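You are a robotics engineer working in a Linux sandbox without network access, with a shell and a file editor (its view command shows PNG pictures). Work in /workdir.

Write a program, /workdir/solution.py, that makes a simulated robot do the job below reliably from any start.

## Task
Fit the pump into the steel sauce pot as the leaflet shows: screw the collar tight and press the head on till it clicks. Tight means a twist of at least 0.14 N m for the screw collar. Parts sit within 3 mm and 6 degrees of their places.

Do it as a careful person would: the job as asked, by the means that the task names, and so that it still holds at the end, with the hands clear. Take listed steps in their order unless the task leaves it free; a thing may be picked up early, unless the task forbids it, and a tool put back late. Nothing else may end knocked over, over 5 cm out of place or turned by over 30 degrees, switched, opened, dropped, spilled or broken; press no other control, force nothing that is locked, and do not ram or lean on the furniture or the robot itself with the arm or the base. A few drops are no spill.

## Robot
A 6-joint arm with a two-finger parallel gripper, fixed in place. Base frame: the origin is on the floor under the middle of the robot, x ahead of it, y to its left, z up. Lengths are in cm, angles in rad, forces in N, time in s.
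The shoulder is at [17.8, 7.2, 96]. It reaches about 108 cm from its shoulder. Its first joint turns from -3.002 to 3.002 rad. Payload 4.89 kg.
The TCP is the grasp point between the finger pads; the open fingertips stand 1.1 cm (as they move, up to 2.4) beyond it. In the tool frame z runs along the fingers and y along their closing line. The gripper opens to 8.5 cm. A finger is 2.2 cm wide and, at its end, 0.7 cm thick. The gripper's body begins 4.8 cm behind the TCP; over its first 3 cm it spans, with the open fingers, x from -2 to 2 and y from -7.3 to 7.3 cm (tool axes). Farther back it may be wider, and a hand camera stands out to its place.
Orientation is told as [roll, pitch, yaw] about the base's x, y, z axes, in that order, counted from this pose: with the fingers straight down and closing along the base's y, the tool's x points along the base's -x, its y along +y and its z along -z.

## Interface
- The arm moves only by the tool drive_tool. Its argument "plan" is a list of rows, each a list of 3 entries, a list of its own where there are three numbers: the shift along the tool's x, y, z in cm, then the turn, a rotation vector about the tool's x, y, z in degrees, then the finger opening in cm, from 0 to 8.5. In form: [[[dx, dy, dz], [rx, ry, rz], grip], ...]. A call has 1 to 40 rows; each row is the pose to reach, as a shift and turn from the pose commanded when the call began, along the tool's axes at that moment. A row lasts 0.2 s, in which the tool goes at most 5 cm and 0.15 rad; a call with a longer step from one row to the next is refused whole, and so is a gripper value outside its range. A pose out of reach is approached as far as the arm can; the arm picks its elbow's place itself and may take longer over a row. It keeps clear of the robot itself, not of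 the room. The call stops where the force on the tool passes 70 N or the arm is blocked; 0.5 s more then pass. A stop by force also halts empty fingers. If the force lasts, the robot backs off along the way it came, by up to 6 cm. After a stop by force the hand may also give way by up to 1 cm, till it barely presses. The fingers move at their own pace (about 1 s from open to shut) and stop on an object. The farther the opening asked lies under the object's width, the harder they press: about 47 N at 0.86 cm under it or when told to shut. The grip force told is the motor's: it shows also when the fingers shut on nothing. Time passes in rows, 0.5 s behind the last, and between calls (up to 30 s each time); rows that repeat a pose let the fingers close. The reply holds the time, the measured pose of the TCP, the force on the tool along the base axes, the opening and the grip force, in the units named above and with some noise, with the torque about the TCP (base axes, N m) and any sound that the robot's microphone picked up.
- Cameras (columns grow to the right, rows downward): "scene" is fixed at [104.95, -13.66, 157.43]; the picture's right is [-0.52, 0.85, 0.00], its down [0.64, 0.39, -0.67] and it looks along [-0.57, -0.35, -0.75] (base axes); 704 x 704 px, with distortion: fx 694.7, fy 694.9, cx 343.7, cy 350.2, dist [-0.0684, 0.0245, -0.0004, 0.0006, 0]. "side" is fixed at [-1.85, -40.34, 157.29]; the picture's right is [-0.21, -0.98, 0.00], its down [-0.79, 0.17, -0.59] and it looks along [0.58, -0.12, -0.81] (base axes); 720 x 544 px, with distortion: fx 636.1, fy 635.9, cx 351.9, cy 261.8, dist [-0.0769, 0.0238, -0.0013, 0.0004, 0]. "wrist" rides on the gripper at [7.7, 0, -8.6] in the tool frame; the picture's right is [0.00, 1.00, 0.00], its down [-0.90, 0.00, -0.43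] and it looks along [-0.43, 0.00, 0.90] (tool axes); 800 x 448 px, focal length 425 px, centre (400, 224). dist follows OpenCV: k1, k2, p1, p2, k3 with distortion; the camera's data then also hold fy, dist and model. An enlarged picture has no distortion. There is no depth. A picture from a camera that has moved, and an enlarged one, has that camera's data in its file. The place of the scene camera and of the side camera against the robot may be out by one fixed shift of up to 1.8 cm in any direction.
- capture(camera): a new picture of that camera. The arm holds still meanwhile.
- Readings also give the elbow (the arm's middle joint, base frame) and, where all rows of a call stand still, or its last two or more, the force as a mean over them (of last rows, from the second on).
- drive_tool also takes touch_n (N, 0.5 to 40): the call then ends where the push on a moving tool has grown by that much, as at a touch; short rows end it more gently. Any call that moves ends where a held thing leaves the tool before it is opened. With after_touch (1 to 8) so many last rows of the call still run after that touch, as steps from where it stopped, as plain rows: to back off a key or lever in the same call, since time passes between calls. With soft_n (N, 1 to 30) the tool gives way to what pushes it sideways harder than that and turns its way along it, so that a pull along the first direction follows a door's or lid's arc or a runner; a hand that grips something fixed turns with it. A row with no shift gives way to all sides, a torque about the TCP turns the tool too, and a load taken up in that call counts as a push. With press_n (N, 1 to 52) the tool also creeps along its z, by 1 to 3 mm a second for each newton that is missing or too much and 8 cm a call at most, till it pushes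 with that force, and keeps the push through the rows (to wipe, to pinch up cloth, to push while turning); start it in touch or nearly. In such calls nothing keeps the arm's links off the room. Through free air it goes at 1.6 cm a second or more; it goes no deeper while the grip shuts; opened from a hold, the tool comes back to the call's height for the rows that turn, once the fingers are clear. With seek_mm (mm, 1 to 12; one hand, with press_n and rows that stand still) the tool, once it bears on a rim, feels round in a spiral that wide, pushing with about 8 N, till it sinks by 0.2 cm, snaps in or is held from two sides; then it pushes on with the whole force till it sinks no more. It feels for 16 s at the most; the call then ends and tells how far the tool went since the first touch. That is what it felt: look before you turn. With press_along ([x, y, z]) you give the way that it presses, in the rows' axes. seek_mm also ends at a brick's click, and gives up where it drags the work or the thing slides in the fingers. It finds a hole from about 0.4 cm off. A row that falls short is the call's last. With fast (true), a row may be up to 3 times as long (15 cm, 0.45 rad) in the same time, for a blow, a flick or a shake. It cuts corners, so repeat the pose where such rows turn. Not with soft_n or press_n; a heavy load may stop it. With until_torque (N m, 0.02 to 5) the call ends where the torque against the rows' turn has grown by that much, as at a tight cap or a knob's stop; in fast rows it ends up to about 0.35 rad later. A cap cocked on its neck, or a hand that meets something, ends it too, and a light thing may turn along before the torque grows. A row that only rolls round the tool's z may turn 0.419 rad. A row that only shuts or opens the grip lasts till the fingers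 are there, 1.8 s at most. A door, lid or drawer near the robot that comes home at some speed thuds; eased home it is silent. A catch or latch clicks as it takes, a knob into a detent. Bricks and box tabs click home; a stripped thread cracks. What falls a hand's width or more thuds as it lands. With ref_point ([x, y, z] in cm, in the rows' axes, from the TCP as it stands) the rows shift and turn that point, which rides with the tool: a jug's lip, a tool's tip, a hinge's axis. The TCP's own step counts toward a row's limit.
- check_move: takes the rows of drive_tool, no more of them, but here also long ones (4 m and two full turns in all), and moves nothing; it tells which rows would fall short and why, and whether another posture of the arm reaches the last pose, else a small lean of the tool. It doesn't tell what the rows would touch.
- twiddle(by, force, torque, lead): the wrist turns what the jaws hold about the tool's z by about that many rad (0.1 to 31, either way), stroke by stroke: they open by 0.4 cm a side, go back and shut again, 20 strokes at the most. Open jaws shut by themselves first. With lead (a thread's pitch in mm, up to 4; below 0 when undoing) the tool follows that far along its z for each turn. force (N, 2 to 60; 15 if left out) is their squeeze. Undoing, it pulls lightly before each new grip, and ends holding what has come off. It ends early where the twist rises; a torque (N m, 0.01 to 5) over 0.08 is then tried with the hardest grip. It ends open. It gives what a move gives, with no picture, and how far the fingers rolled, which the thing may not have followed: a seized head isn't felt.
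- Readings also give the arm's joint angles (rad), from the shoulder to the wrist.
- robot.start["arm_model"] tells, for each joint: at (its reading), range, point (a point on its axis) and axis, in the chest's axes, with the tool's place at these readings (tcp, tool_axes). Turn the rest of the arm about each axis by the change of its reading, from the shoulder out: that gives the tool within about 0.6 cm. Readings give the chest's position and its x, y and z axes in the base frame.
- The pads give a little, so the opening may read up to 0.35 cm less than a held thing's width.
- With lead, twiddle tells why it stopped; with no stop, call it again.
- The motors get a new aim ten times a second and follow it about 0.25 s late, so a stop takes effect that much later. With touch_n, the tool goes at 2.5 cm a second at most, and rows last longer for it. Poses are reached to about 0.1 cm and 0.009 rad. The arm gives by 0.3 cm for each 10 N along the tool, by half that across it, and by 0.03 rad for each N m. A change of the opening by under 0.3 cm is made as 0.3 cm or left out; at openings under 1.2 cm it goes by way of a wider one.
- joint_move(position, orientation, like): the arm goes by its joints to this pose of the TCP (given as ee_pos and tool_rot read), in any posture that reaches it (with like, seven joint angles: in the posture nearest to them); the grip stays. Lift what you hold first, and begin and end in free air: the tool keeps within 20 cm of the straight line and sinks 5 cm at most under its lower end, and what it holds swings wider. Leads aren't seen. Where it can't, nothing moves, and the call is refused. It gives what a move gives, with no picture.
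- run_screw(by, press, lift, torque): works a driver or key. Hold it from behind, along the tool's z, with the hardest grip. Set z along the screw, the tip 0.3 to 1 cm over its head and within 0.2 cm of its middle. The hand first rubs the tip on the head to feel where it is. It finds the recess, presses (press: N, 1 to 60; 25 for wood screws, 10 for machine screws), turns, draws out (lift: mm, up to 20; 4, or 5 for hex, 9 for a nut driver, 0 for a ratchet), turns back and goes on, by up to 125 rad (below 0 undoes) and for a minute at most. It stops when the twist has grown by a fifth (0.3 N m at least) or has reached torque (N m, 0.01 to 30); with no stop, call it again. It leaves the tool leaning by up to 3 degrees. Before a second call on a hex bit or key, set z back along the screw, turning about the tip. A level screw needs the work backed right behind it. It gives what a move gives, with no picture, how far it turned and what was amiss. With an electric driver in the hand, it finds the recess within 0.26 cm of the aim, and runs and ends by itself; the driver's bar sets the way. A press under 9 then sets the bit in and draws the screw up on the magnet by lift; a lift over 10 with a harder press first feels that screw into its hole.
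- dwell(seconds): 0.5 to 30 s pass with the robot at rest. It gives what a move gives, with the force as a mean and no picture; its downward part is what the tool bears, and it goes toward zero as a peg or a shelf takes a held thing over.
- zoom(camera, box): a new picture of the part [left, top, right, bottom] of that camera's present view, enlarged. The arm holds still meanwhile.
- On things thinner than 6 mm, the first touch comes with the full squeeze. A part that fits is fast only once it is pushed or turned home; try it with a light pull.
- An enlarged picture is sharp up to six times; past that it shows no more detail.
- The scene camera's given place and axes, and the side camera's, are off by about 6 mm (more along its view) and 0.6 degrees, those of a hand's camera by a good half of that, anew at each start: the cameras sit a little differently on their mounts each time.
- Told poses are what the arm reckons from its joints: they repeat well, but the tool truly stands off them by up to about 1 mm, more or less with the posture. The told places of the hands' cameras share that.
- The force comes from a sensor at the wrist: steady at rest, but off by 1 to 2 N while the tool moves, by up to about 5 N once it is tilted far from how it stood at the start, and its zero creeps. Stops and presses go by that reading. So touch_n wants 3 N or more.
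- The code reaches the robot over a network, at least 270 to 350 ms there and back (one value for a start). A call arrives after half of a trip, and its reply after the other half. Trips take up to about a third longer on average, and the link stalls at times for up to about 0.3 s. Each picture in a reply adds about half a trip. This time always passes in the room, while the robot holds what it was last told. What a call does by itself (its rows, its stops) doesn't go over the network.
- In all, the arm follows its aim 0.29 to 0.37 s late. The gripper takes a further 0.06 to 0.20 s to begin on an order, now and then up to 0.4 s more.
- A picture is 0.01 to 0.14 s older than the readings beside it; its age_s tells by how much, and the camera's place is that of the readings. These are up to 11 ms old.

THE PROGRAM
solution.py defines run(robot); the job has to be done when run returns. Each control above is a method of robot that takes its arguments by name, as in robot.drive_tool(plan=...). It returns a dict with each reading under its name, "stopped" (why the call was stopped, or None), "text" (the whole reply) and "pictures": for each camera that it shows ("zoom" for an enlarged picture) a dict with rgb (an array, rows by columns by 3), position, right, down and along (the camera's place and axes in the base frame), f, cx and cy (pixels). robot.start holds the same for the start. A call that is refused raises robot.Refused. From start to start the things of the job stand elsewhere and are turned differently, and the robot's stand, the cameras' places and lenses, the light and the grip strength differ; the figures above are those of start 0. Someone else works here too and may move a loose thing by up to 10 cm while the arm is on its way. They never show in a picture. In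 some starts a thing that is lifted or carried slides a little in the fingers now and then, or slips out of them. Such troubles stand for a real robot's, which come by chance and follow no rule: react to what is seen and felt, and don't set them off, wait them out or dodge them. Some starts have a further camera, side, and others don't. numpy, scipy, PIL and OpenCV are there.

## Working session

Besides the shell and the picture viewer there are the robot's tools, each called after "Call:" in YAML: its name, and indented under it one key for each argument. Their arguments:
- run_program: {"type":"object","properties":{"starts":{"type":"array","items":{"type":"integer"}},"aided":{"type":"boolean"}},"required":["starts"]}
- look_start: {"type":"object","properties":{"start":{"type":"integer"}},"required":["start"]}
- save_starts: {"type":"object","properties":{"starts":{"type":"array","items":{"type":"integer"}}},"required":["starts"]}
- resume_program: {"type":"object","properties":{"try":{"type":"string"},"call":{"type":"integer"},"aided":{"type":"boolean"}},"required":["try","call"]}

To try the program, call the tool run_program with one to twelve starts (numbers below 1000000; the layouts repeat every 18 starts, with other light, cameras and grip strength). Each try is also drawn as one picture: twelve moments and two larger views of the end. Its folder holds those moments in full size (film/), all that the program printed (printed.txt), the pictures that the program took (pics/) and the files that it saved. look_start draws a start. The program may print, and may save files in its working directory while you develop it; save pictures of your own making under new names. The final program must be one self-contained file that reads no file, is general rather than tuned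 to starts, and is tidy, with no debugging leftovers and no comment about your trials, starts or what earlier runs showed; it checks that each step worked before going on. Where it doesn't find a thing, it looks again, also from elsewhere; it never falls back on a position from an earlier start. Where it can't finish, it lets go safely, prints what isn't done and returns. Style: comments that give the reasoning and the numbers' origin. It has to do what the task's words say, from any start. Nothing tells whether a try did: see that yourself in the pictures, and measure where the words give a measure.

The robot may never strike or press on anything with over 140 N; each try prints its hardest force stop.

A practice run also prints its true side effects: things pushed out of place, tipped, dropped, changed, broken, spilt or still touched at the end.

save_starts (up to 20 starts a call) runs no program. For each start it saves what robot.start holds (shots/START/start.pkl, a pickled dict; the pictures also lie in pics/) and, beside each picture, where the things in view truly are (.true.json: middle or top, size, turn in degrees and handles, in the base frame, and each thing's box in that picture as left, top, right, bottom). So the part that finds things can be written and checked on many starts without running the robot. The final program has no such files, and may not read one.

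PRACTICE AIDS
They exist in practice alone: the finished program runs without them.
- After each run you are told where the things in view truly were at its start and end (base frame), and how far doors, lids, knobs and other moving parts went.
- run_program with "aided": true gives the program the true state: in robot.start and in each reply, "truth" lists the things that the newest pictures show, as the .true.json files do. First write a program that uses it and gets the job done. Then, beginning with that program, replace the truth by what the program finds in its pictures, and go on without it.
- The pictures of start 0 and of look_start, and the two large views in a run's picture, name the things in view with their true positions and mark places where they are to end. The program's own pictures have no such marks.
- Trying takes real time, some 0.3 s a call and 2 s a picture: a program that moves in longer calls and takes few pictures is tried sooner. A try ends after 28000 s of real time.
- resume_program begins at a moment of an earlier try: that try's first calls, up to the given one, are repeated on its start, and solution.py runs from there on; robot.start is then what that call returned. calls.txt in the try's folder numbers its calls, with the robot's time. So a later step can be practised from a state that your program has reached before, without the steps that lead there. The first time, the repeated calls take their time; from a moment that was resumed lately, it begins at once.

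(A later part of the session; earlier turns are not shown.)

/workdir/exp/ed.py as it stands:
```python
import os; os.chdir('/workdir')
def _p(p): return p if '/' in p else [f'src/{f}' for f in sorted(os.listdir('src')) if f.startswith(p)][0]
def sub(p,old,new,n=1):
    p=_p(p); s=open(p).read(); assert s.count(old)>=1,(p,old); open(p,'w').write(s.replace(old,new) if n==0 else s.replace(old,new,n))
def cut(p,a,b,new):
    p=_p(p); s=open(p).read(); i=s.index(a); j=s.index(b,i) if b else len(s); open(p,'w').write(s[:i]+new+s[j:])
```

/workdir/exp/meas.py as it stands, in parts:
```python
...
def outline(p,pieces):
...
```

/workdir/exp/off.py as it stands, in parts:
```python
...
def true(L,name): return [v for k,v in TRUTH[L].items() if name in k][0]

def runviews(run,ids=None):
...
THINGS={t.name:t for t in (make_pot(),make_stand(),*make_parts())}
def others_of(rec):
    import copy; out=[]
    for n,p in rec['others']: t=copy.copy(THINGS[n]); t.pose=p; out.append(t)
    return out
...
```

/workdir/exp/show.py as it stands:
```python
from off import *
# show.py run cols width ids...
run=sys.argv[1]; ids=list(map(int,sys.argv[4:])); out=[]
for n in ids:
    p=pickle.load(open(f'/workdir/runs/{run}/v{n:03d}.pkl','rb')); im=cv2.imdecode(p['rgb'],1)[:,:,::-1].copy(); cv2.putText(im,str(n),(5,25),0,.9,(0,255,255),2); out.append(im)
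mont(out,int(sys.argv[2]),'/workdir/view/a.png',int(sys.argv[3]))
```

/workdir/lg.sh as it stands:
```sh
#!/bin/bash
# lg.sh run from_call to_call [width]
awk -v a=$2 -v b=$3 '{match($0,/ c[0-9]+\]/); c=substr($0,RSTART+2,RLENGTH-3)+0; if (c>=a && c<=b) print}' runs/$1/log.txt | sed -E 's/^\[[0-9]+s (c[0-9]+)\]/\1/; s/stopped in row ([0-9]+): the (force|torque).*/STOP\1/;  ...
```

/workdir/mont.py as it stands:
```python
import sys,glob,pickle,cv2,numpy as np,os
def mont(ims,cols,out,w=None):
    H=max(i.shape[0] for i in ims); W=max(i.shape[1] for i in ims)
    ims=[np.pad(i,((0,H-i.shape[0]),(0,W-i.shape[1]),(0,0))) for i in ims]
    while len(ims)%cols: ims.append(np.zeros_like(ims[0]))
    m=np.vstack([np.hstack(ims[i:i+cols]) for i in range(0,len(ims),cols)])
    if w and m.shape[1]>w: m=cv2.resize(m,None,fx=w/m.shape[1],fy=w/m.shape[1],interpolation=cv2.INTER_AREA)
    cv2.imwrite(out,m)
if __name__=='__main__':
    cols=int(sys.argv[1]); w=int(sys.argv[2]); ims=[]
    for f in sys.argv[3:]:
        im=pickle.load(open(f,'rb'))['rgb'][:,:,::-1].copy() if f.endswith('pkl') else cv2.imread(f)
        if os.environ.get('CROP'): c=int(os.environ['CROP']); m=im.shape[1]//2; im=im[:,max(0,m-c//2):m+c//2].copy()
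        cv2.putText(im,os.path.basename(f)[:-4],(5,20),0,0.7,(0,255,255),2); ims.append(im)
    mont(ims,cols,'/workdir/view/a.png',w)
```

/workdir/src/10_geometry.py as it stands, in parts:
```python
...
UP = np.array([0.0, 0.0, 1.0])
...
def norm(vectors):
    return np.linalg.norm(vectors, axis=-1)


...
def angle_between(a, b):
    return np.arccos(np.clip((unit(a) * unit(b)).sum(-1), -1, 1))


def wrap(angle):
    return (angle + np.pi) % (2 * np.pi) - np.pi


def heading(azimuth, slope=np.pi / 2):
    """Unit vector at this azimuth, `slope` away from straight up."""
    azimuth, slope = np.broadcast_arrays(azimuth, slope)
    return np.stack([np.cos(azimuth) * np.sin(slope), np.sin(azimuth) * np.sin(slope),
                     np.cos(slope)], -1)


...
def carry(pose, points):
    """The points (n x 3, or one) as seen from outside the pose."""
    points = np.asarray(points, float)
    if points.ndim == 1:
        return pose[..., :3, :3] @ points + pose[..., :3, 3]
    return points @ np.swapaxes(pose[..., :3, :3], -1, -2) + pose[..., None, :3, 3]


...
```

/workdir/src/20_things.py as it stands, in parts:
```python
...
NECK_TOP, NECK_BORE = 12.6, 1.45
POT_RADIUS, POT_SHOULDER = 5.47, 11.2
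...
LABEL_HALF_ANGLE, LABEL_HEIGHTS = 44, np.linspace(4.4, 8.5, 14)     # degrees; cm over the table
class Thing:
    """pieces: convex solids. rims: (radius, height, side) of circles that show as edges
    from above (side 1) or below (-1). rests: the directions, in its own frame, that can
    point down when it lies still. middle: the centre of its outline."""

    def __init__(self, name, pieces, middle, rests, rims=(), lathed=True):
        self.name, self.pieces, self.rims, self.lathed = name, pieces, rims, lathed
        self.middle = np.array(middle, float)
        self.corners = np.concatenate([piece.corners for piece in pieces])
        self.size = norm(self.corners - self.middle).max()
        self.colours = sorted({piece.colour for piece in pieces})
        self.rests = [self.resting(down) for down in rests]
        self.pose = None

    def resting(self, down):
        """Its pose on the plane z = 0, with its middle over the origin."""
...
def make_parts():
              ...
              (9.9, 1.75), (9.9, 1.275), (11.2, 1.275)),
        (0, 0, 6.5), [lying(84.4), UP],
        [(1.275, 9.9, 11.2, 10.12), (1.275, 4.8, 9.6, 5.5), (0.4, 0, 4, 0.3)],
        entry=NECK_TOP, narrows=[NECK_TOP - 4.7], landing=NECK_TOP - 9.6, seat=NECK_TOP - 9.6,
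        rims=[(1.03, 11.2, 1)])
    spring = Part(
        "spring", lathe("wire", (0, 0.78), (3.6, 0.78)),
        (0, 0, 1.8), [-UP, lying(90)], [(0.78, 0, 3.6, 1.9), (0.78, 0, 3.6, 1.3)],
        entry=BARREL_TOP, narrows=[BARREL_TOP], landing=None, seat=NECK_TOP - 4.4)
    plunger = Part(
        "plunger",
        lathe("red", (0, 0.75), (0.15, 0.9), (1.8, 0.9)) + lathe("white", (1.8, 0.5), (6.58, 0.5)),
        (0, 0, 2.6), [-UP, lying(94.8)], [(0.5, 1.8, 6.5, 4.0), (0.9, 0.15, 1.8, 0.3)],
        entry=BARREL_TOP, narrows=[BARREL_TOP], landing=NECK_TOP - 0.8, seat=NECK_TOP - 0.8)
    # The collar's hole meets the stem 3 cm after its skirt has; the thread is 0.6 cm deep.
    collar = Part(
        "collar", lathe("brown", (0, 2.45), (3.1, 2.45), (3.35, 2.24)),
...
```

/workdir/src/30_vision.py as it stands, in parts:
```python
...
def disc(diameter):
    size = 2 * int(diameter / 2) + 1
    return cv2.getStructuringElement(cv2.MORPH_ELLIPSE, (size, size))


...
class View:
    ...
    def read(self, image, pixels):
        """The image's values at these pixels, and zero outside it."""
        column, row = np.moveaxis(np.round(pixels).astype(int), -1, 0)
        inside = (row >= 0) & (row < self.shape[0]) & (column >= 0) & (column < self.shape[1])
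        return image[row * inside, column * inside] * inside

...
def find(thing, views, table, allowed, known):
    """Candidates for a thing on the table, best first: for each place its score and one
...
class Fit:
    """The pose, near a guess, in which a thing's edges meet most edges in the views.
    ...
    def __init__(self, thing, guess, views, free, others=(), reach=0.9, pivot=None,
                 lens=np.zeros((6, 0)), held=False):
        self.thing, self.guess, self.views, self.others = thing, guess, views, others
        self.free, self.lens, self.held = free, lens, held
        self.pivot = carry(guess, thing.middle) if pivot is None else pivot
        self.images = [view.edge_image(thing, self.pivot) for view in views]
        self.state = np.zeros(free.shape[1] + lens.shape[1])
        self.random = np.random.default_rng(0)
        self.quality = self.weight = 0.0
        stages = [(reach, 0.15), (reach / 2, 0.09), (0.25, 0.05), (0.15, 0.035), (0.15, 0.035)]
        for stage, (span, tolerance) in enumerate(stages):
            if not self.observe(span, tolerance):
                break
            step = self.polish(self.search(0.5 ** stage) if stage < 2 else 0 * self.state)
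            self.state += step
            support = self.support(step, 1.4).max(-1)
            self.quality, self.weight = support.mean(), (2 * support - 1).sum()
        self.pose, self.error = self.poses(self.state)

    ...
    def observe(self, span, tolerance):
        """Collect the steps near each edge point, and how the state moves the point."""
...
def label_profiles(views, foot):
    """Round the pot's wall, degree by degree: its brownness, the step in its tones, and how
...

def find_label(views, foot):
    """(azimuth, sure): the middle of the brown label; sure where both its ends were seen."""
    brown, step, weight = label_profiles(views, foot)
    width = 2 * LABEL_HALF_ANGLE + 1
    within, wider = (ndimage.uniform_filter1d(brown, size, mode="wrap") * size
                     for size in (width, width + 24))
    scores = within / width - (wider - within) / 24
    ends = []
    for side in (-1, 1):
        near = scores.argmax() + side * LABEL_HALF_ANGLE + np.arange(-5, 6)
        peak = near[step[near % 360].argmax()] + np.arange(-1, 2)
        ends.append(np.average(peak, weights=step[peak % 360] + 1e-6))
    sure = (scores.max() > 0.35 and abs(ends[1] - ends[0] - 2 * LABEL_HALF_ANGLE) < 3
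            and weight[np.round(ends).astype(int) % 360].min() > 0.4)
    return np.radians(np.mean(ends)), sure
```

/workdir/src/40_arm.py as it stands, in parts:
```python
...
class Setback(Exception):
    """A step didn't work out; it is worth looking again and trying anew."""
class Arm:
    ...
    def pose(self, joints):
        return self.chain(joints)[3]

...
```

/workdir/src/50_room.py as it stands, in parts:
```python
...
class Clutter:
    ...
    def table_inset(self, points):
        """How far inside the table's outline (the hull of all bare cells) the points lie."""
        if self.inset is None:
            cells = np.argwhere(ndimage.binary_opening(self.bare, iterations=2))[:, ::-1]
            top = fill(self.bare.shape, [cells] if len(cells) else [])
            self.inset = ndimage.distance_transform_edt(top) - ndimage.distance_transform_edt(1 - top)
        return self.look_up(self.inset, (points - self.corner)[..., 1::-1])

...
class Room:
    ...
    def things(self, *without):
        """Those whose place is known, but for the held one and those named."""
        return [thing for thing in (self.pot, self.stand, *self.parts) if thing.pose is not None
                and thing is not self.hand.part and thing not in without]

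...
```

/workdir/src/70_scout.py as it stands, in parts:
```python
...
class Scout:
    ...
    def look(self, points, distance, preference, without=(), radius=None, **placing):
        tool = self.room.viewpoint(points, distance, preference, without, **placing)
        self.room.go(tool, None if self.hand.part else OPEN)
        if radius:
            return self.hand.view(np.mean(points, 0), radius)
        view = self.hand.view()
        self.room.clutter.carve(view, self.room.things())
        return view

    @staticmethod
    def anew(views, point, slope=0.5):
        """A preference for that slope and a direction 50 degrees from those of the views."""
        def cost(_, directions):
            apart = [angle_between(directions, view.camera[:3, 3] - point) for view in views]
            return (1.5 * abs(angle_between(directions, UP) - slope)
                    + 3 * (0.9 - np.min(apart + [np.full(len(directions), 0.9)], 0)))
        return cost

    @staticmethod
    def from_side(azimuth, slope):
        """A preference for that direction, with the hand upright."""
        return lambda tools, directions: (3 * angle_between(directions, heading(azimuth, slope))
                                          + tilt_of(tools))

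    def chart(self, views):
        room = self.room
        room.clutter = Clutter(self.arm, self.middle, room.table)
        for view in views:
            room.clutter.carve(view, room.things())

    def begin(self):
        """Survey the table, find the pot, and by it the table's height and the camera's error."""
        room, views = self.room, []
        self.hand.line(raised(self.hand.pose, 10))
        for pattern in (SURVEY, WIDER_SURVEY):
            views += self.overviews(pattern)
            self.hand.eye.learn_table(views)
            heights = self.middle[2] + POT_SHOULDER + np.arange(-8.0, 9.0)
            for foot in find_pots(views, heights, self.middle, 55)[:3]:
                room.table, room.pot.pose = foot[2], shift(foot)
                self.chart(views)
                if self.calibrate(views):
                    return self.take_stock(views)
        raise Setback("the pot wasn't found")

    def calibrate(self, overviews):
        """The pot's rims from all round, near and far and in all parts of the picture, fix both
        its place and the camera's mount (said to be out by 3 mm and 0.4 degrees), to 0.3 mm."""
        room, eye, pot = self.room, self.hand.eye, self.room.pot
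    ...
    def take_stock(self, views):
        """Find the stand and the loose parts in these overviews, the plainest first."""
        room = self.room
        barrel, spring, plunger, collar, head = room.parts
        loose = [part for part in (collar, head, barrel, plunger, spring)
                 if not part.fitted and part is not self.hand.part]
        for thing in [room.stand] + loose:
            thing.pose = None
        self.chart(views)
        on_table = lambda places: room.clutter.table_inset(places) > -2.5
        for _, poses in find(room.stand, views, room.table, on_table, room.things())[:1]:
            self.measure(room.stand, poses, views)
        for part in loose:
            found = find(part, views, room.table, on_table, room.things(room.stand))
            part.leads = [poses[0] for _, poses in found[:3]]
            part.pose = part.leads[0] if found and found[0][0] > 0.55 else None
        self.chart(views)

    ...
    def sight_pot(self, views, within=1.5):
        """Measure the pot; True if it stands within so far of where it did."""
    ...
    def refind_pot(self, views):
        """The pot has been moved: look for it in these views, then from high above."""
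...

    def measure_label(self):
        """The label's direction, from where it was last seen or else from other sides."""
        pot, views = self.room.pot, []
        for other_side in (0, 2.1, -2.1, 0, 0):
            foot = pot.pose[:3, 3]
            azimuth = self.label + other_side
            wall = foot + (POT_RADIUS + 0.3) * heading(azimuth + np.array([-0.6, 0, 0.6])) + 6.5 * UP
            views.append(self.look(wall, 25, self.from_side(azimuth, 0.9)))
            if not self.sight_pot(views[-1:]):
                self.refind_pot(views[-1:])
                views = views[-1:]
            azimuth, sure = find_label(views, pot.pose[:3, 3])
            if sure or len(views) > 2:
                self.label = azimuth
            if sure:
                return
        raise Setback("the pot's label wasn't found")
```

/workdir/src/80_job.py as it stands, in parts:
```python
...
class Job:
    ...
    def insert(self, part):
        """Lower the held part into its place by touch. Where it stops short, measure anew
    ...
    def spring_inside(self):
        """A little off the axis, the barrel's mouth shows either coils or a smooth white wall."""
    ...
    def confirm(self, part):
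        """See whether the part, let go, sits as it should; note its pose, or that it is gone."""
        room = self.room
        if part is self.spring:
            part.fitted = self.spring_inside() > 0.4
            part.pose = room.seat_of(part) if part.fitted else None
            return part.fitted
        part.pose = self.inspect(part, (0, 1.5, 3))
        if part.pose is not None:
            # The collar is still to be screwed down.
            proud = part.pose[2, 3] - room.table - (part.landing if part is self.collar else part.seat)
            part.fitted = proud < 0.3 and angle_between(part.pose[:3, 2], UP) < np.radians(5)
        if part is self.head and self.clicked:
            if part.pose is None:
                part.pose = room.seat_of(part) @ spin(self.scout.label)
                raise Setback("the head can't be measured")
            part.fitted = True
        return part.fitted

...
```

View /workdir/view/a.png

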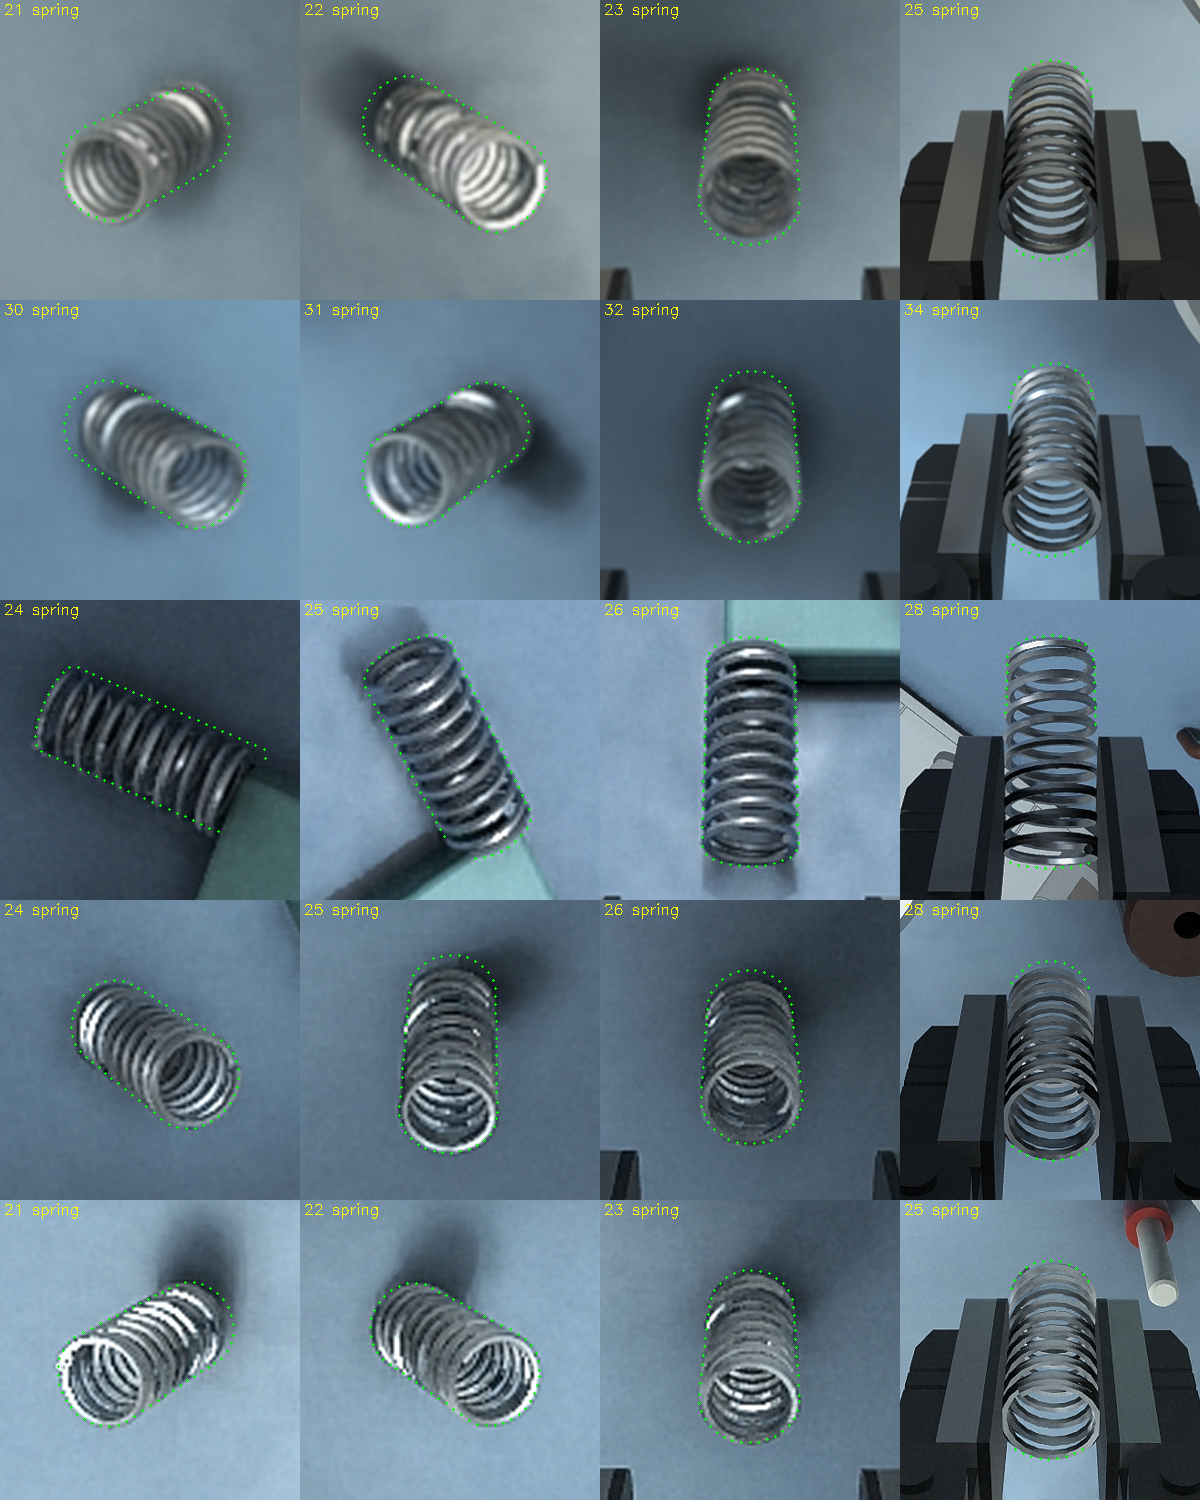

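```bash
cd /workdir && grep -h "find spring" runs/015_start{8,0,9,5,13}/log.txt | sed -E 's/ +/ /g' | cut -c1-150
cat > exp/t7.py <<'E'
from off import *
def terr(v,thing,pose):
    mid=(thing.corners.max(0)+thing.corners.min(0))/2
    for t in v.truth or []:
        if thing.name in t['name']: return carry(pose,mid)-t['centre'],t['tilt']
    return np.full(3,np.nan),0
if __name__=='__main__':
  import off
  obs=Fit.observe
  for run in ('015_start8','015_start0','015_start9','015_start5','015_start13','015_start4'):
    eye,V,st=runviews(run,range(1,45)); th=THINGS['spring']
    for r in [r for r in st['fits'] if r['name']=='spring' and max(r['views'])<45][:12]:
        s=f"{run[4:]} {r['views']} n{r['free'].shape[1]}"
        for fuzz in (0,0.06,0.08):
            Fit.observe=lambda self,span,tol: obs(self,span,max(tol,fuzz))
            f=Fit(th,r['guess'],[V[n] for n in r['views']],r['free'],others_of(r),pivot=r['pivot'],held=r['held'])
            e,t=terr(V[r['views'][-1]],th,f.pose); s+=f" | q{f.quality:.2f} e{norm(e):.2f} t{np.degrees(angle_between(f.pose[:3,2],UP))-t:.1f}"
        print(s)
E
cd exp && python t7.py
```

```text
[57s c24] find spring [1, 2, 3, 4, 5] [(0.79, 1, [50.2, 63.9, 75.8]), (0.6, 2, [69.3, 43.2, 74.8]), (0.57, 2, [41.0, 61.6, 75.8])]
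[142s c53] find spring [21] [(0.66, 2, [50.3, 63.9, 75.8]), (0.41, 2, [41.1, 61.6, 75.8])]
[148s c55] find spring [21, 22] [(0.95, 2, [50.2, 63.8, 75.8]), (0.47, 2, [41.1, 61.8, 75.8])]
[61s c24] find spring [1, 2, 3, 4, 5] [(0.8, 1, [61.9, -53.4, 75.7]), (0.56, 2, [23.7, -79.9, 74.7]), (0.55, 2, [-7.9, -63.6, 75.7])]
[236s c92] find spring [30] [(0.69, 2, [62.1, -53.3, 75.7])]
[241s c94] find spring [30, 31] [(0.92, 1, [62.0, -53.3, 75.7])]
[58s c24] find spring [1, 2, 3, 4, 5] [(0.75, 2, [57.7, -44.4, 74.8]), (0.66, 2, [56.2, -73.0, 74.8]), (0.59, 2, [38.4, -40.9, 74.8])]
[182s c69] find spring [24] [(0.65, 1, [57.9, -44.4, 74.8]), (0.41, 2, [53.5, -51.3, 75.8])]
[186s c71] find spring [24, 25] [(0.76, 1, [57.6, -44.5, 74.8]), (0.41, 2, [53.7, -51.5, 74.8])]
[61s c24] find spring [1, 2, 3, 4, 5] [(0.99, 1, [48.8, 69.3, 75.8]), (0.64, 2, [58.3, 51.2, 74.7]), (0.53, 1, [60.4, 65.6, 74.7])]
[192s c69] find spring [24] [(0.72, 2, [48.8, 69.3, 75.8]), (0.4, 1, [60.5, 65.7, 74.7])]
[197s c71] find spring [24, 25] [(0.99, 2, [48.8, 69.3, 75.8]), (0.46, 1, [60.6, 65.7, 74.7]), (0.41, 1, [61.3, 71.1, 74.7])]
[50s c23] find spring [1, 2, 3, 4, 5] [(0.78, 1, [28.3, 68.0, 75.9]), (0.6, 1, [65.1, 51.4, 74.9]), (0.57, 1, [65.9, 60.8, 74.9])]
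[131s c51] find spring [21] [(0.75, 2, [28.4, 67.9, 75.9])]
[135s c53] find spring [21, 22] [(0.94, 1, [28.3, 67.7, 75.9])]
start8 [21, 22] n6 | q0.66 e0.09 t5.3 | q0.78 e0.09 t5.0 | q0.84 e0.10 t5.0
start8 [21, 22] n6 | q0.37 e1.55 t74.9 | q0.44 e1.53 t74.9 | q0.47 e1.52 t74.9
start8 [21, 22] n3 | q0.58 e0.09 t0.0 | q0.70 e0.08 t0.0 | q0.77 e0.08 t0.0
start8 [23] n2 | q0.41 e0.11 t0.0 | q0.59 e0.06 t0.0 | q0.71 e0.03 t0.0
start8 [25] n5 | q0.66 e0.13 t-0.1 | q0.89 e0.14 t0.4 | q0.93 e0.14 t0.5
start8 [25] n5 | q0.91 e0.23 t2.5 | q0.95 e0.24 t2.5 | q0.96 e0.24 t2.6
start0 [30, 31] n6 | q0.62 e0.27 t3.3 | q0.75 e0.27 t3.4 | q0.85 e0.19 t1.0
start0 [30, 31] n3 | q0.56 e0.19 t0.0 | q0.75 e0.18 t0.0 | q0.84 e0.17 t0.0
start0 [32] n2 | q0.75 e0.16 t0.0 | q0.88 e0.18 t0.0 | q0.93 e0.19 t0.0
start0 [34] n5 | q0.62 e0.18 t0.6 | q0.86 e0.18 t1.1 | q0.91 e0.19 t1.2
start0 [34] n5 | q0.87 e0.23 t3.2 | q0.93 e0.20 t3.3 | q0.95 e0.19 t3.4
start9 [24, 25] n6 | q0.77 e0.18 t-3.1 | q0.86 e0.17 t-2.8 | q0.90 e0.17 t-2.6
start9 [24, 25] n3 | q0.52 e0.09 t-0.0 | q0.69 e0.09 t-0.0 | q0.79 e0.08 t-0.0
start9 [26] n3 | q0.80 e0.17 t-3.1 | q0.86 e0.17 t-3.1 | q0.88 e0.17 t-3.1
start9 [28] n5 | q0.74 e0.23 t-1.9 | q0.80 e0.24 t-1.9 | q0.81 e0.24 t-1.9
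start9 [28] n5 | q0.79 e0.33 t-2.3 | q0.82 e0.34 t-2.3 | q0.83 e0.34 t-2.3
start5 [24, 25] n6 | q0.72 e0.12 t2.2 | q0.84 e0.12 t2.1 | q0.90 e0.10 t1.6
start5 [24, 25] n6 | q0.32 e1.59 t76.6 | q0.37 e1.59 t76.8 | q0.42 e1.62 t77.1
start5 [24, 25] n3 | q0.65 e0.07 t0.0 | q0.82 e0.04 t0.0 | q0.89 e0.04 t0.0
start5 [26] n2 | q0.75 e0.12 t0.0 | q0.87 e0.12 t0.0 | q0.91 e0.10 t0.0
start5 [28] n5 | q0.55 e0.12 t0.6 | q0.88 e0.08 t1.8 | q0.93 e0.08 t1.8
start5 [28] n5 | q0.95 e0.08 t3.9 | q0.97 e0.08 t3.9 | q0.98 e0.07 t3.9
start13 [21, 22] n6 | q0.76 e0.11 t1.8 | q0.88 e0.10 t1.6 | q0.92 e0.09 t1.6
start13 [21, 22] n3 | q0.61 e0.14 t0.0 | q0.74 e0.14 t0.0 | q0.82 e0.15 t0.0
start13 [23] n2 | q0.70 e0.12 t1.8 | q0.87 e0.10 t1.8 | q0.92 e0.10 t1.8
start13 [25] n5 | q0.78 e0.27 t-1.2 | q0.94 e0.27 t-1.0 | q0.97 e0.27 t-1.0
start13 [25] n5 | q0.90 e0.24 t0.1 | q0.96 e0.23 t0.0 | q0.98 e0.23 t0.0
start4 [21, 22] n6 | q0.42 e59.69 t-0.4 | q0.47 e59.71 t-0.3 | q0.49 e59.71 t-0.1
start4 [21, 22] n6 | q0.41 e59.00 t-83.2 | q0.45 e59.01 t-83.3 | q0.46 e59.01 t-83.3
start4 [21, 22] n3 | q0.23 e59.02 t-90.0 | q0.31 e59.03 t-90.0 | q0.36 e59.03 t-90.0
start4 [21, 22] n6 | q0.26 e54.95 t-82.1 | q0.28 e54.91 t-81.2 | q0.30 e54.89 t-80.0
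start4 [21, 22] n6 | q0.36 e54.21 t-0.9 | q0.36 e54.17 t-1.0 | q0.37 e54.15 t-0.9
start4 [21, 22] n3 | q0.32 e54.22 t-0.0 | q0.34 e54.18 t-0.0 | q0.36 e54.17 t-0.0
start4 [22, 23] n6 | q0.46 e59.70 t-0.4 | q0.49 e59.70 t-0.4 | q0.51 e59.70 t-0.5
start4 [22, 23] n6 | q0.42 e59.08 t-81.2 | q0.45 e59.08 t-81.2 | q0.47 e59.08 t-81.2
start4 [22, 23] n3 | q0.30 e59.74 t0.0 | q0.35 e59.76 t0.0 | q0.39 e59.78 t0.0
start4 [22, 23] n6 | q0.27 e54.77 t-80.4 | q0.30 e54.76 t-76.7 | q0.32 e54.77 t-75.4
start4 [22, 23] n6 | q0.40 e53.75 t-1.5 | q0.40 e53.75 t-1.7 | q0.42 e53.75 t-2.4
start4 [22, 23] n3 | q0.37 e53.74 t-0.0 | q0.38 e53.75 t-0.0 | q0.40 e53.75 t-0.0
```

```bash
cd /workdir && ./lg.sh 015_start13 160 232 150 | head -70
```

```text
c170 = 0.33 cpu0
c172 > inspect collar
c174 fit pot v[45] q0.84 w279 <[53.02 63.67 74.13] tilt0.0 yaw0> moved [0.14 0.05 0.] E [-0.08 0.07 0.13] tilt 0 
c176 fit pot v[46] q0.83 w274 <[52.9 63.69 74.13] tilt0.0 yaw0> moved [-0.12 0.02 0.] E [-0.2 0.09 0.13] tilt 0 
c176 fit collar v[45, 46] q0.72 w155 <[52.98 63.72 85.34] tilt0.7 yaw70> moved [0.09 0.02 -0.09] E [-0.11 0.1 0.01] tilt 0 
c176 = <[52.98 63.72 85.34] tilt0.7 yaw70> cpu1
c176 > fit head
c176 > measure_label
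c178 fit pot v[47] q0.86 w298 <[53.03 63.67 74.13] tilt0.0 yaw0> moved [0.14 -0.02 0.] E [-0.07 0.07 0.13] tilt 0 
c180 fit pot v[48] q0.89 w308 <[52.97 63.74 74.13] tilt0.0 yaw0> moved [-0.06 0.07 0.] E [-0.13 0.14 0.13] tilt 0 
c182 fit pot v[49] q0.79 w202 <[52.98 63.67 74.13] tilt0.0 yaw0> moved [0.01 -0.08 0.] E [-0.12 0.07 0.13] tilt 0 
c184 fit pot v[50] q0.77 w271 <[53.03 63.7 74.13] tilt0.0 yaw0> moved [0.05 0.03 0.] E [-0.07 0.1 0.13] tilt 0 
c184 > examine head <[37.34 57.02 74.01] tilt0.6 yaw-131>
c186 find head [51] [(0.82, 4, [36.9, 56.5, 76.0])]
c188 find head [51, 52] [(1.07, 4, [36.7, 56.5, 76.0])]
c188 fit head v[51, 52] q0.86 w205 <[37.25 57.16 74.07] tilt1.4 yaw-130> moved [0.06 0.04 -0.07] E [-0.13 0.08 0.07] tilt 0 
c188 fit head v[51, 52] q0.41 w-40 <[38.62 55.88 76.11] tilt88.5 yaw-130> moved [-0.21 0.03 0.39] E [0.07 -0.17 0.47] tilt 0 
c188 fit head v[51, 52] q0.46 w-24 <[37.08 57.08 78.05] tilt173.6 yaw-129> moved [-0.5 -0.07 0.76] E [-0.12 0.12 0.77] tilt 0 
c188 fit head v[51, 52] q0.34 w-75 <[36.15 58.23 75.4] tilt76.3 yaw-134> moved [-0.15 -0.12 0.06] E [-0.26 0.22 0.01] tilt 0 
c188 fit head v[51, 52] q0.81 w175 <[37.24 57.11 74.13] tilt0.0 yaw-131> moved [-0.01 -0. 0.] E [-0.15 0.08 0.18] tilt 0 
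c188 fit stand v[51, 52] q0.61 w41 <[41.77 71.12 74.13] tilt0.0 yaw90> moved [-0.01 -0.04 0.] E [-0.03 0.12 0.18] tilt 0 
c188 fit stand v[51, 52] q0.61 w42 <[41.75 71.13 74.13] tilt0.0 yaw-90> moved [-0.03 -0.03 0.] E [-0.05 0.13 0.18] tilt 0 
c188 = True cpu2
c188 > direct_pick head <[37.24 57.11 74.13] tilt0.0 yaw-131>
c188 = (<[37.24 57.11 74.13] tilt0.0 yaw-131>,<[0. 0. 3.98] tilt180.0 yaw10>,3.76,1.30) cpu13
c188 > take head <[37.24 57.11 74.13] tilt0.0 yaw-131> <[0. 0. 3.98] tilt180.0 yaw10> 3.76 1.30
c190 fit head v[53] q0.89 w123 <[37.31 57.09 74.13] tilt0.0 yaw-130> moved [0.08 -0.02 0.] E [-0.06 0.06 0.18] tilt 0 
c193 drive 12 {'touch_n': 4.0} [37.25, 56.98, 78.01] F [0.2, 0.1, -0.1] Mz 0.0 w 5.03 q7 -0.182 
c195 > insert head
c195 > sight head 0.03
c196 drive 27 {} [39.96, 57.29, 87.02] F [0.8, -0.4, 0.4] Mz -0.01 w 2.85 q7 -0.604 stopped in row 8: the held thing left the tool; the commanded pose
c196 !! Setback('the head slipped out of the fingers')
c196 > back_off
c198 > fit head
c198 > measure_label
c200 fit pot v[54] q0.78 w283 <[53.04 63.67 74.13] tilt0.0 yaw0> moved [0. -0.03 0.] E [-0.06 0.07 0.13] tilt 0 
c203 fit pot v[55] q0.75 w174 <[52.95 63.79 74.13] tilt0.0 yaw0> moved [-0.09 0.12 0.] E [-0.15 0.19 0.13] tilt 0 
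c205 fit pot v[56] q0.83 w235 <[53.03 63.66 74.13] tilt0.0 yaw0> moved [0.08 -0.13 0.] E [-0.07 0.06 0.13] tilt 0 
c207 fit pot v[57] q0.81 w244 <[53.06 63.66 74.13] tilt0.0 yaw0> moved [0.04 0. 0.] E [-0.04 0.06 0.13] tilt 0 
c209 fit pot v[58] q0.81 w240 <[53.04 63.69 74.13] tilt0.0 yaw0> moved [-0.02 0.03 0.] E [-0.06 0.09 0.13] tilt 0 
c209 !! Setback("the pot's label wasn't found")
c209 > back_off
c211 > fit head
c211 > measure_label
c213 fit pot v[59] q0.82 w250 <[53.05 63.67 74.13] tilt0.0 yaw0> moved [0. -0.01 0.] E [-0.05 0.07 0.13] tilt 0 
c216 fit pot v[60] q0.77 w191 <[52.95 63.77 74.13] tilt0.0 yaw0> moved [-0.09 0.09 0.] E [-0.15 0.17 0.13] tilt 0 
c218 fit pot v[61] q0.82 w223 <[53.02 63.65 74.13] tilt0.0 yaw0> moved [0.07 -0.11 0.] E [-0.08 0.05 0.13] tilt 0 
c220 fit pot v[62] q0.82 w251 <[53.07 63.65 74.13] tilt0.0 yaw0> moved [0.05 -0. 0.] E [-0.03 0.05 0.13] tilt 0 
c222 fit pot v[63] q0.81 w242 <[53.05 63.67 74.13] tilt0.0 yaw0> moved [-0.03 0.01 0.] E [-0.05 0.07 0.13] tilt 0 
c222 !! Setback("the pot's label wasn't found")
c222 > back_off
c224 > fit head
c224 > measure_label
c226 fit pot v[64] q0.81 w238 <[53.06 63.69 74.13] tilt0.0 yaw0> moved [0.02 0.02 0.] E [-0.04 0.09 0.13] tilt 0 
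c229 fit pot v[65] q0.79 w203 <[52.95 63.78 74.13] tilt0.0 yaw0> moved [-0.11 0.08 0.] E [-0.15 0.18 0.13] tilt 0 
c231 fit pot v[66] q0.82 w230 <[53.05 63.67 74.13] tilt0.0 yaw0> moved [0.1 -0.11 0.] E [-0.05 0.07 0.13] tilt 0 
```

```bash
cd /workdir && python exp/show.py 015_start13 3 1500 47 48 49 50 54 55 56 57 58 && python - <<'E'
import sys
sys.path.insert(0,'/workdir/exp')
from off import *
eye,V,st=runviews('015_start13',list(range(1,12))+list(range(47,59)))
foot=np.array([53.03,63.67,74.13])
print(true(13,'pot'))
for ids in ([6,7,8,9,10,11],[47],[50],[47,48,49,50],[54],[54,55,56],[57],[58],[54,55,56,57,58]):
    vs=[V[n] for n in ids]; az,sure=find_label(vs,foot); b,s,w=label_profiles(vs,foot); print(ids,round(np.degrees(az),1),sure)
    if len(ids)>3 or ids==[57]:
        a=np.arange(-56,57,4)+int(true(13,'pot')['yaw']-90 if 'yaw' in true(13,'pot') else 0)
        print(' b',(b[a%360]*99).astype(int));print(' w',(w[a%360]*10).astype(int))
E
```

```text
{'name': 'steel sauce pot', 'centre': [53.1, 63.5, 80.3], 'size': [12.0, 12.0, 12.6], 'yaw': 90.0, 'tilt': 0, 'foot_top_z': [74.0, 86.6], 'box': [317, 327, 414, 454]}
[6, 7, 8, 9, 10, 11] 323.9 False
 b [ 0  0  0 23 77 41 38 35 33 24 19 21 21 24 31 23 15  0  0  0  0  0  0  0  0  0  0  0  0]
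 w [5 5 5 5 5 5 5 5 4 4 4 3 3 2 1 1 0 0 0 0 0 0 0 0 0 0 0 0 0]
[47] 339.0 False
[50] 0.0 False
[47, 48, 49, 50] 1.2 True
 b [ 0  0  0  0 82 80 63 66 65 56 42 54 48 57 56 49 53 55 59 50 79 69 58 45 36 16  0  0  0]
 w [ 9  9 10 10 11 12 12 12 13 12 12 12 11 11 10  9  8  7  6  4  3  3  2  3  3  3  4  4  5]
[54] 0.5 False
[54, 55, 56] 0.5 False
[57] 0.4 False
 b [ 0  0  0  0 93 93 83 84 87 73 65 81 68 85 79 75 76 80 73 67 86 74 62 52 33  8  0  0  0]
 w [5 6 7 8 8 9 9 9 9 9 9 9 9 9 9 9 8 7 7 6 5 4 3 2 1 0 0 0 0]
[58] 1.0 False
[54, 55, 56, 57, 58] 1.0 False
 b [ 0  0  0  0 89 87 76 78 80 69 61 79 65 86 80 75 78 84 78 70 91 80 69 66 58 32  0  0  0]
 w [15 15 16 17 18 20 21 22 23 23 23 24 24 24 23 22 21 20 18 17 15 12 10  8  5  2  0  0  0]
```

View /workdir/view/a.png

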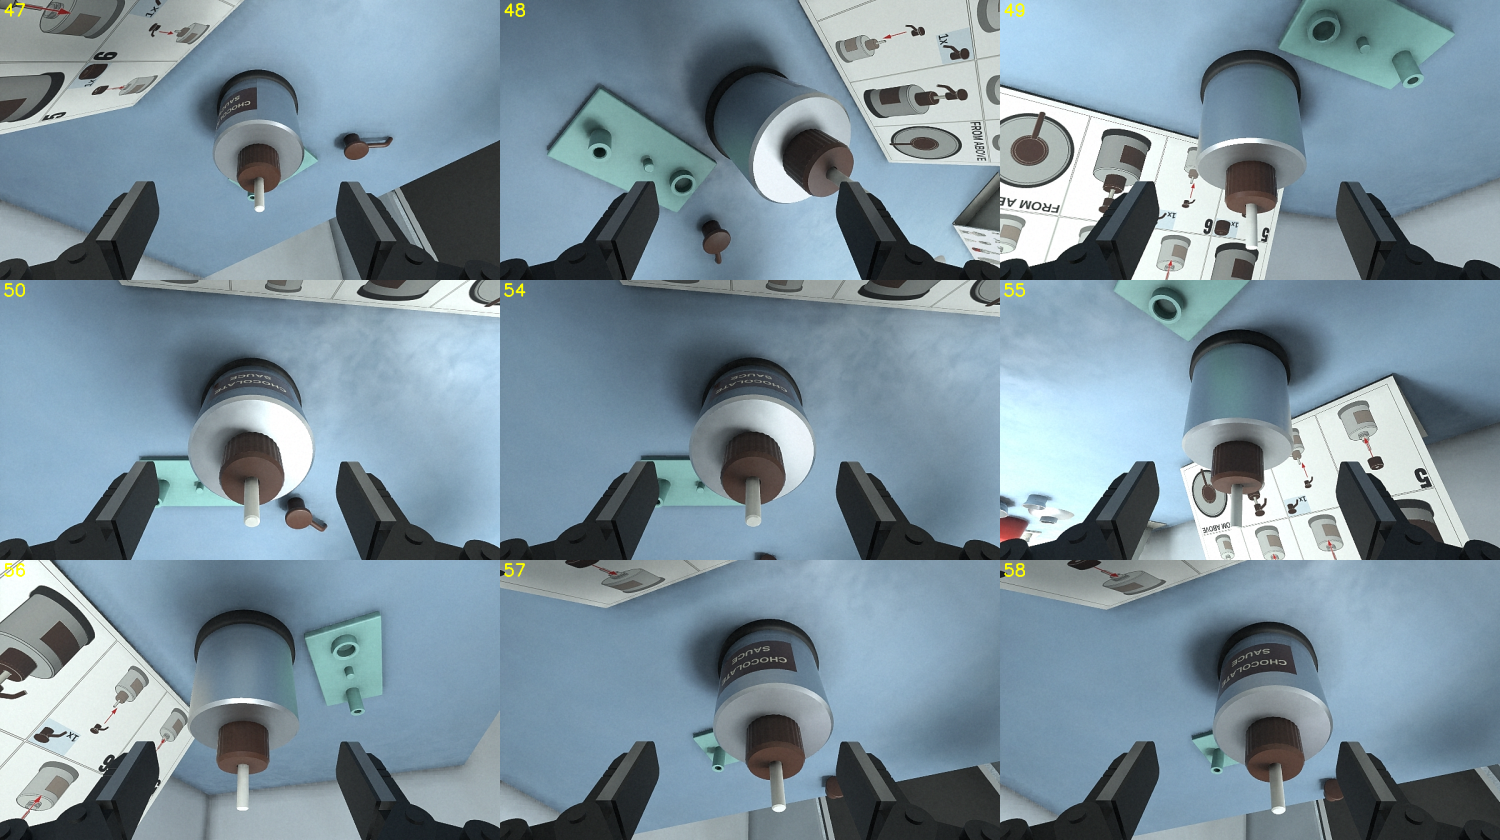

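```bash
cd /workdir && python - <<'E'
import sys
sys.path.insert(0,'exp')
from ed import *
s=open('src/30_vision.py').read()
i=s.index('def find_label(views, foot):')
s=s[:i]+'''def find_label(views, foot):
    """(azimuth, sure): the middle of the brown label. Its width is known, so one end that
    was well seen makes it sure. Where it wasn't seen at all, this gives the least seen side."""
    brown, step, weight = label_profiles(views, foot)
    votes = np.minimum(weight, 1) * (np.minimum(brown, 0.6) - 0.3)
    scores = ndimage.uniform_filter1d(votes, 2 * LABEL_HALF_ANGLE + 1, mode="wrap")
    middles, trusts = [], []
    for side in (-1, 1):
        near = scores.argmax() + side * LABEL_HALF_ANGLE + np.arange(-5, 6)
        end = near[step[near % 360].argmax()]
        peak, beside = end + np.arange(-1, 2), side * np.arange(3, 10)
        middles.append(np.average(peak, weights=step[peak % 360] + 1e-6) - side * LABEL_HALF_ANGLE)
        contrast = (brown[(end - beside) % 360] - brown[(end + beside) % 360]).mean()
        trusts.append(max(contrast, 1e-3) * np.clip(weight[end % 360], 1e-3, 1))
    middle = np.radians(np.average(middles, weights=np.square(trusts)))
    return middle, scores.max() > 0.06 and max(trusts) > 0.25
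'''
open('src/30_vision.py','w').write(s)
s=open('src/70_scout.py').read()
i=s.index('    def measure_label(self):')
s=s[:i]+'''    def measure_label(self):
        """The label's direction, seen from its front or else from nearer its ends."""
        pot, views = self.room.pot, []
        for aside in (0, 0.8, -0.8, 0.4, -0.4):
            azimuth = self.label + aside
            wall = carry(pot.pose, (POT_RADIUS + 0.3) * heading(azimuth + np.array([-0.6, 0, 0.6])) + 6.5 * UP)
            views.append(self.look(wall, 25, self.from_side(azimuth, 0.9)))
            if not self.sight_pot(views[-1:]):
                self.refind_pot(views[-1:])
                views = views[-1:]
            self.label, sure = find_label(views, pot.pose[:3, 3])
            if sure:
                return
        raise Setback("the pot's label wasn't found")
'''
open('src/70_scout.py','w').write(s)
# fuzz
sub('20','''    point down when it lies still. middle: the centre of its outline."""

    def __init__(self, name, pieces, middle, rests, rims=(), lathed=True):
        self.name, self.pieces, self.rims, self.lathed = name, pieces, rims, lathed
''','''    point down when it lies still. middle: the centre of its outline. fuzz: by how much its
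    seen edges stray from that outline."""

    def __init__(self, name, pieces, middle, rests, rims=(), lathed=True, fuzz=0.035):
        self.name, self.pieces, self.rims, self.lathed = name, pieces, rims, lathed
        self.fuzz = fuzz
''')
sub('20','''landing=None, seat=NECK_TOP - 4.4)''','''landing=None, seat=NECK_TOP - 4.4, fuzz=0.08)''')
sub('30','''        stages = [(reach, 0.15), (reach / 2, 0.09), (0.25, 0.05), (0.15, 0.035), (0.15, 0.035)]
        for stage, (span, tolerance) in enumerate(stages):
            if not self.observe(span, tolerance):
''','''        stages = [(reach, 0.15), (reach / 2, 0.09), (0.25, 0.05), (0.15, 0), (0.15, 0)]
        for stage, (span, tolerance) in enumerate(stages):
            if not self.observe(span, max(tolerance, thing.fuzz)):
''')
# leaflet penalty
sub('50','''    @staticmethod
    def look_up''','''    def within_large(self, point):
        """Whether the point lies in something over 9 cm wide; leaflets show pictures of parts."""
        hidden = ~self.clear[0] & (self.table_inset(self.cells) > 0)
        large = ndimage.binary_opening(hidden, disc(9)).astype(float)
        return self.look_up(large, (point - self.corner)[None, 1::-1])[0] > 0.1

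    @staticmethod
    def look_up''')
sub('70','''        for part in loose:
            found = find(part, views, room.table, on_table, room.things(room.stand))
            part.leads = [poses[0] for _, poses in found[:3]]
            part.pose = part.leads[0] if found and found[0][0] > 0.55 else None
''','''        self.chart(views)
        for part in loose:
            found = sorted(((score - 0.4 * room.clutter.within_large(carry(poses[0], part.middle)), poses[0])
                            for score, poses in find(part, views, room.table, on_table, room.things(room.stand))),
                           key=lambda entry: -entry[0])
            part.leads = [pose for _, pose in found[:3]]
            part.pose = part.leads[0] if found and found[0][0] > 0.55 else None
''')
sub('80','''self.spring_inside() > 0.4''','''self.spring_inside() > 0.78''')
E
cat > exp/t8.py <<'E'
from off import *
for run in ('015_start13','015_start8','015_start0','015_start9','015_start5','015_start4'):
    L=int(run[9:]); eye,V,st=runviews(run,range(1,70)); t=true(L,'pot')['yaw']-90
    foot=[r for r in st['fits'] if r['name']=='pot'][0]['pose'][:3,3]
    s=run+' '
    for ids in [[6,7,8,9,10,11]]+[r['views'] for r in st['fits'] if r['name']=='pot' and len(r['views'])==1 and r['views'][0]<70]:
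        az,sure=find_label([V[n] for n in ids],foot)
        if sure or len(ids)>1: s+=f"{ids[0]}:{np.degrees(wrap(az-np.radians(t))):.1f}{'' if sure else '?'} "
    print(s)
E
cd exp; python t8.py; cat world.py | head -50
```

```text
015_start13 6:0.2? 47:2.7 57:2.7 58:2.9 59:2.8 62:2.3 63:2.7 64:3.0 67:2.2 68:2.8 69:2.8 
015_start8 6:128.8? 44:-0.2 48:-0.0 50:-0.3 58:0.2 
015_start0 6:-66.1? 26:0.9 56:-0.4 64:-0.0 
015_start9 6:-21.1? 57:0.5 65:0.6 68:0.5 
015_start5 6:-0.9 52:-0.9 60:-0.8 
015_start4 6:0.0? 
from off import *
class FakeRobot:
    def __init__(s,start): s.start=start
def world(L):
    """Room of layout L with things placed from the survey pictures and snapped to the truth."""
    S=pickle.load(open(f'/workdir/shots/{L}/start.pkl','rb')); hand=Hand(FakeRobot(S)); room=Room(hand); sc=Scout(room,S)
    eye,views=survey(L); room.table=74.0
    f=f'/workdir/exp/cache{L}.pkl'
    if not os.path.exists(f):
        t=true(L,'pot'); room.pot.pose=shift([*t['centre'][:2],74.0]); sc.chart(views); hand.eye=eye
        on=lambda p: room.clutter.table_inset(p)>-2.5
        c=find(room.stand,views,74.0,on,room.things())[0][1]
        room.stand.pose=max((Fit(room.stand,g@spin(y),views,LEVEL) for g in c for y in (0,np.pi)),key=lambda f:f.weight).pose
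        for p in room.parts:
            t=true(L,p.name); ctr=np.array(t['centre']); mid=(p.corners.max(0)+p.corners.min(0))/2
            if p.name=='barrel' or t['tilt']>30:
                c=find(p,views,74.0,lambda q:norm(q-ctr)<5,room.things(room.stand))[0][1]
                c=[g for g in c if abs(g[2,2])<.5][0]; g=Fit(p,c,views,LOOSE).pose
                az=np.arctan2(g[1,2],g[0,2]); g=aligning(UP,heading(az,np.radians({84:84.4,95:94.8}.get(t['tilt'],t['tilt']))))
            else: g=spin(np.radians(t['yaw']-90) if 'yaw' in t else np.radians(t['turn']-90))
            g=shift(ctr-carry(g,mid))@g
            low=carry(g,p.corners)[:,2].min()
            if abs(low-74)<.15: g=raised(g,74-low)
            p.pose=g
        pickle.dump({t.name:t.pose for t in room.things()},open(f,'wb'))
    for k,v in pickle.load(open(f,'rb')).items():
        for t in (room.pot,room.stand,*room.parts):
            if t.name==k: t.pose=v
    sc.chart(views); sc.label=np.radians([v for k,v in true(L,'pot').items() if k in('yaw','turn')][0]-90)
    hand.pose=views[-1].tool; hand.joints=hand.arm.joints(hand.pose)
    return room,sc,Planner(room),views
```

```bash
cd /workdir/exp && cat > t8.py <<'E'
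from off import *
for run in ('015_start13','015_start8','015_start0','015_start9','015_start5'):
    L=int(run[9:]); eye,V,st=runviews(run,range(1,70)); t=int(true(L,'pot')['yaw']-90)
    s=run+' '
    for r in [r for r in st['fits'] if r['name']=='pot' and len(r['views'])==1 and r['views'][0]<70]:
        b,step,w=label_profiles([V[r['views'][0]]],r['pose'][:3,3])
        for side in (-1,1):
            near=t+side*43+np.arange(-5,6); end=near[step[near%360].argmax()]; peak=end+np.arange(-1,2); be=side*np.arange(3,10)
            c=(b[(end-be)%360]-b[(end+be)%360]).mean()
            if c*w[end%360]>0.12: s+=f"{r['views'][0]}:{np.average(peak,weights=step[peak%360])-t:.1f}({c:.1f},{w[end%360]:.1f}) "
    print(s)
E
python t8.py
```

```text
015_start13 35:-43.8(0.6,0.6) 42:-43.0(0.7,0.3) 45:-42.2(0.4,0.4) 47:-42.7(0.9,1.0) 57:-43.1(0.9,0.8) 58:-43.1(0.9,0.8) 59:-43.0(0.9,0.8) 62:-43.1(0.9,0.8) 63:-43.0(0.9,0.8) 64:-43.0(0.9,0.8) 67:-43.1(0.9,0.8) 68:-43.1(0.9,0.8) 69:-43.0(0.9,0.8) 
015_start8 17:44.0(0.7,0.2) 34:44.0(0.9,0.5) 44:44.1(0.8,0.6) 47:44.1(0.8,0.6) 48:44.0(0.9,0.6) 50:-44.9(0.9,0.6) 50:44.0(0.9,1.0) 56:44.0(0.5,0.5) 58:-44.0(0.9,1.0) 58:44.1(0.7,0.5) 
015_start0 26:44.0(0.9,0.5) 44:44.0(0.9,0.4) 54:42.9(0.9,0.7) 56:-45.0(0.9,0.7) 56:44.0(0.9,0.9) 63:42.9(0.8,0.4) 64:-45.0(0.9,0.7) 64:43.9(0.9,0.9) 
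015_start9 21:-43.8(0.6,0.6) 56:44.1(0.8,0.3) 57:-44.2(0.9,1.0) 57:44.1(0.9,0.7) 64:44.1(0.6,0.2) 65:-45.0(0.9,0.6) 65:44.0(0.9,0.8) 68:-44.2(0.9,1.0) 68:44.9(0.9,0.6) 
015_start5 21:-44.7(0.9,0.7) 39:-44.1(0.9,0.6) 50:-44.2(0.9,0.6) 51:43.1(0.4,0.6) 52:-44.9(0.9,0.9) 52:44.1(0.7,0.4) 58:-44.2(0.9,0.5) 60:-44.9(0.9,0.9) 60:44.1(0.7,0.4) 
```

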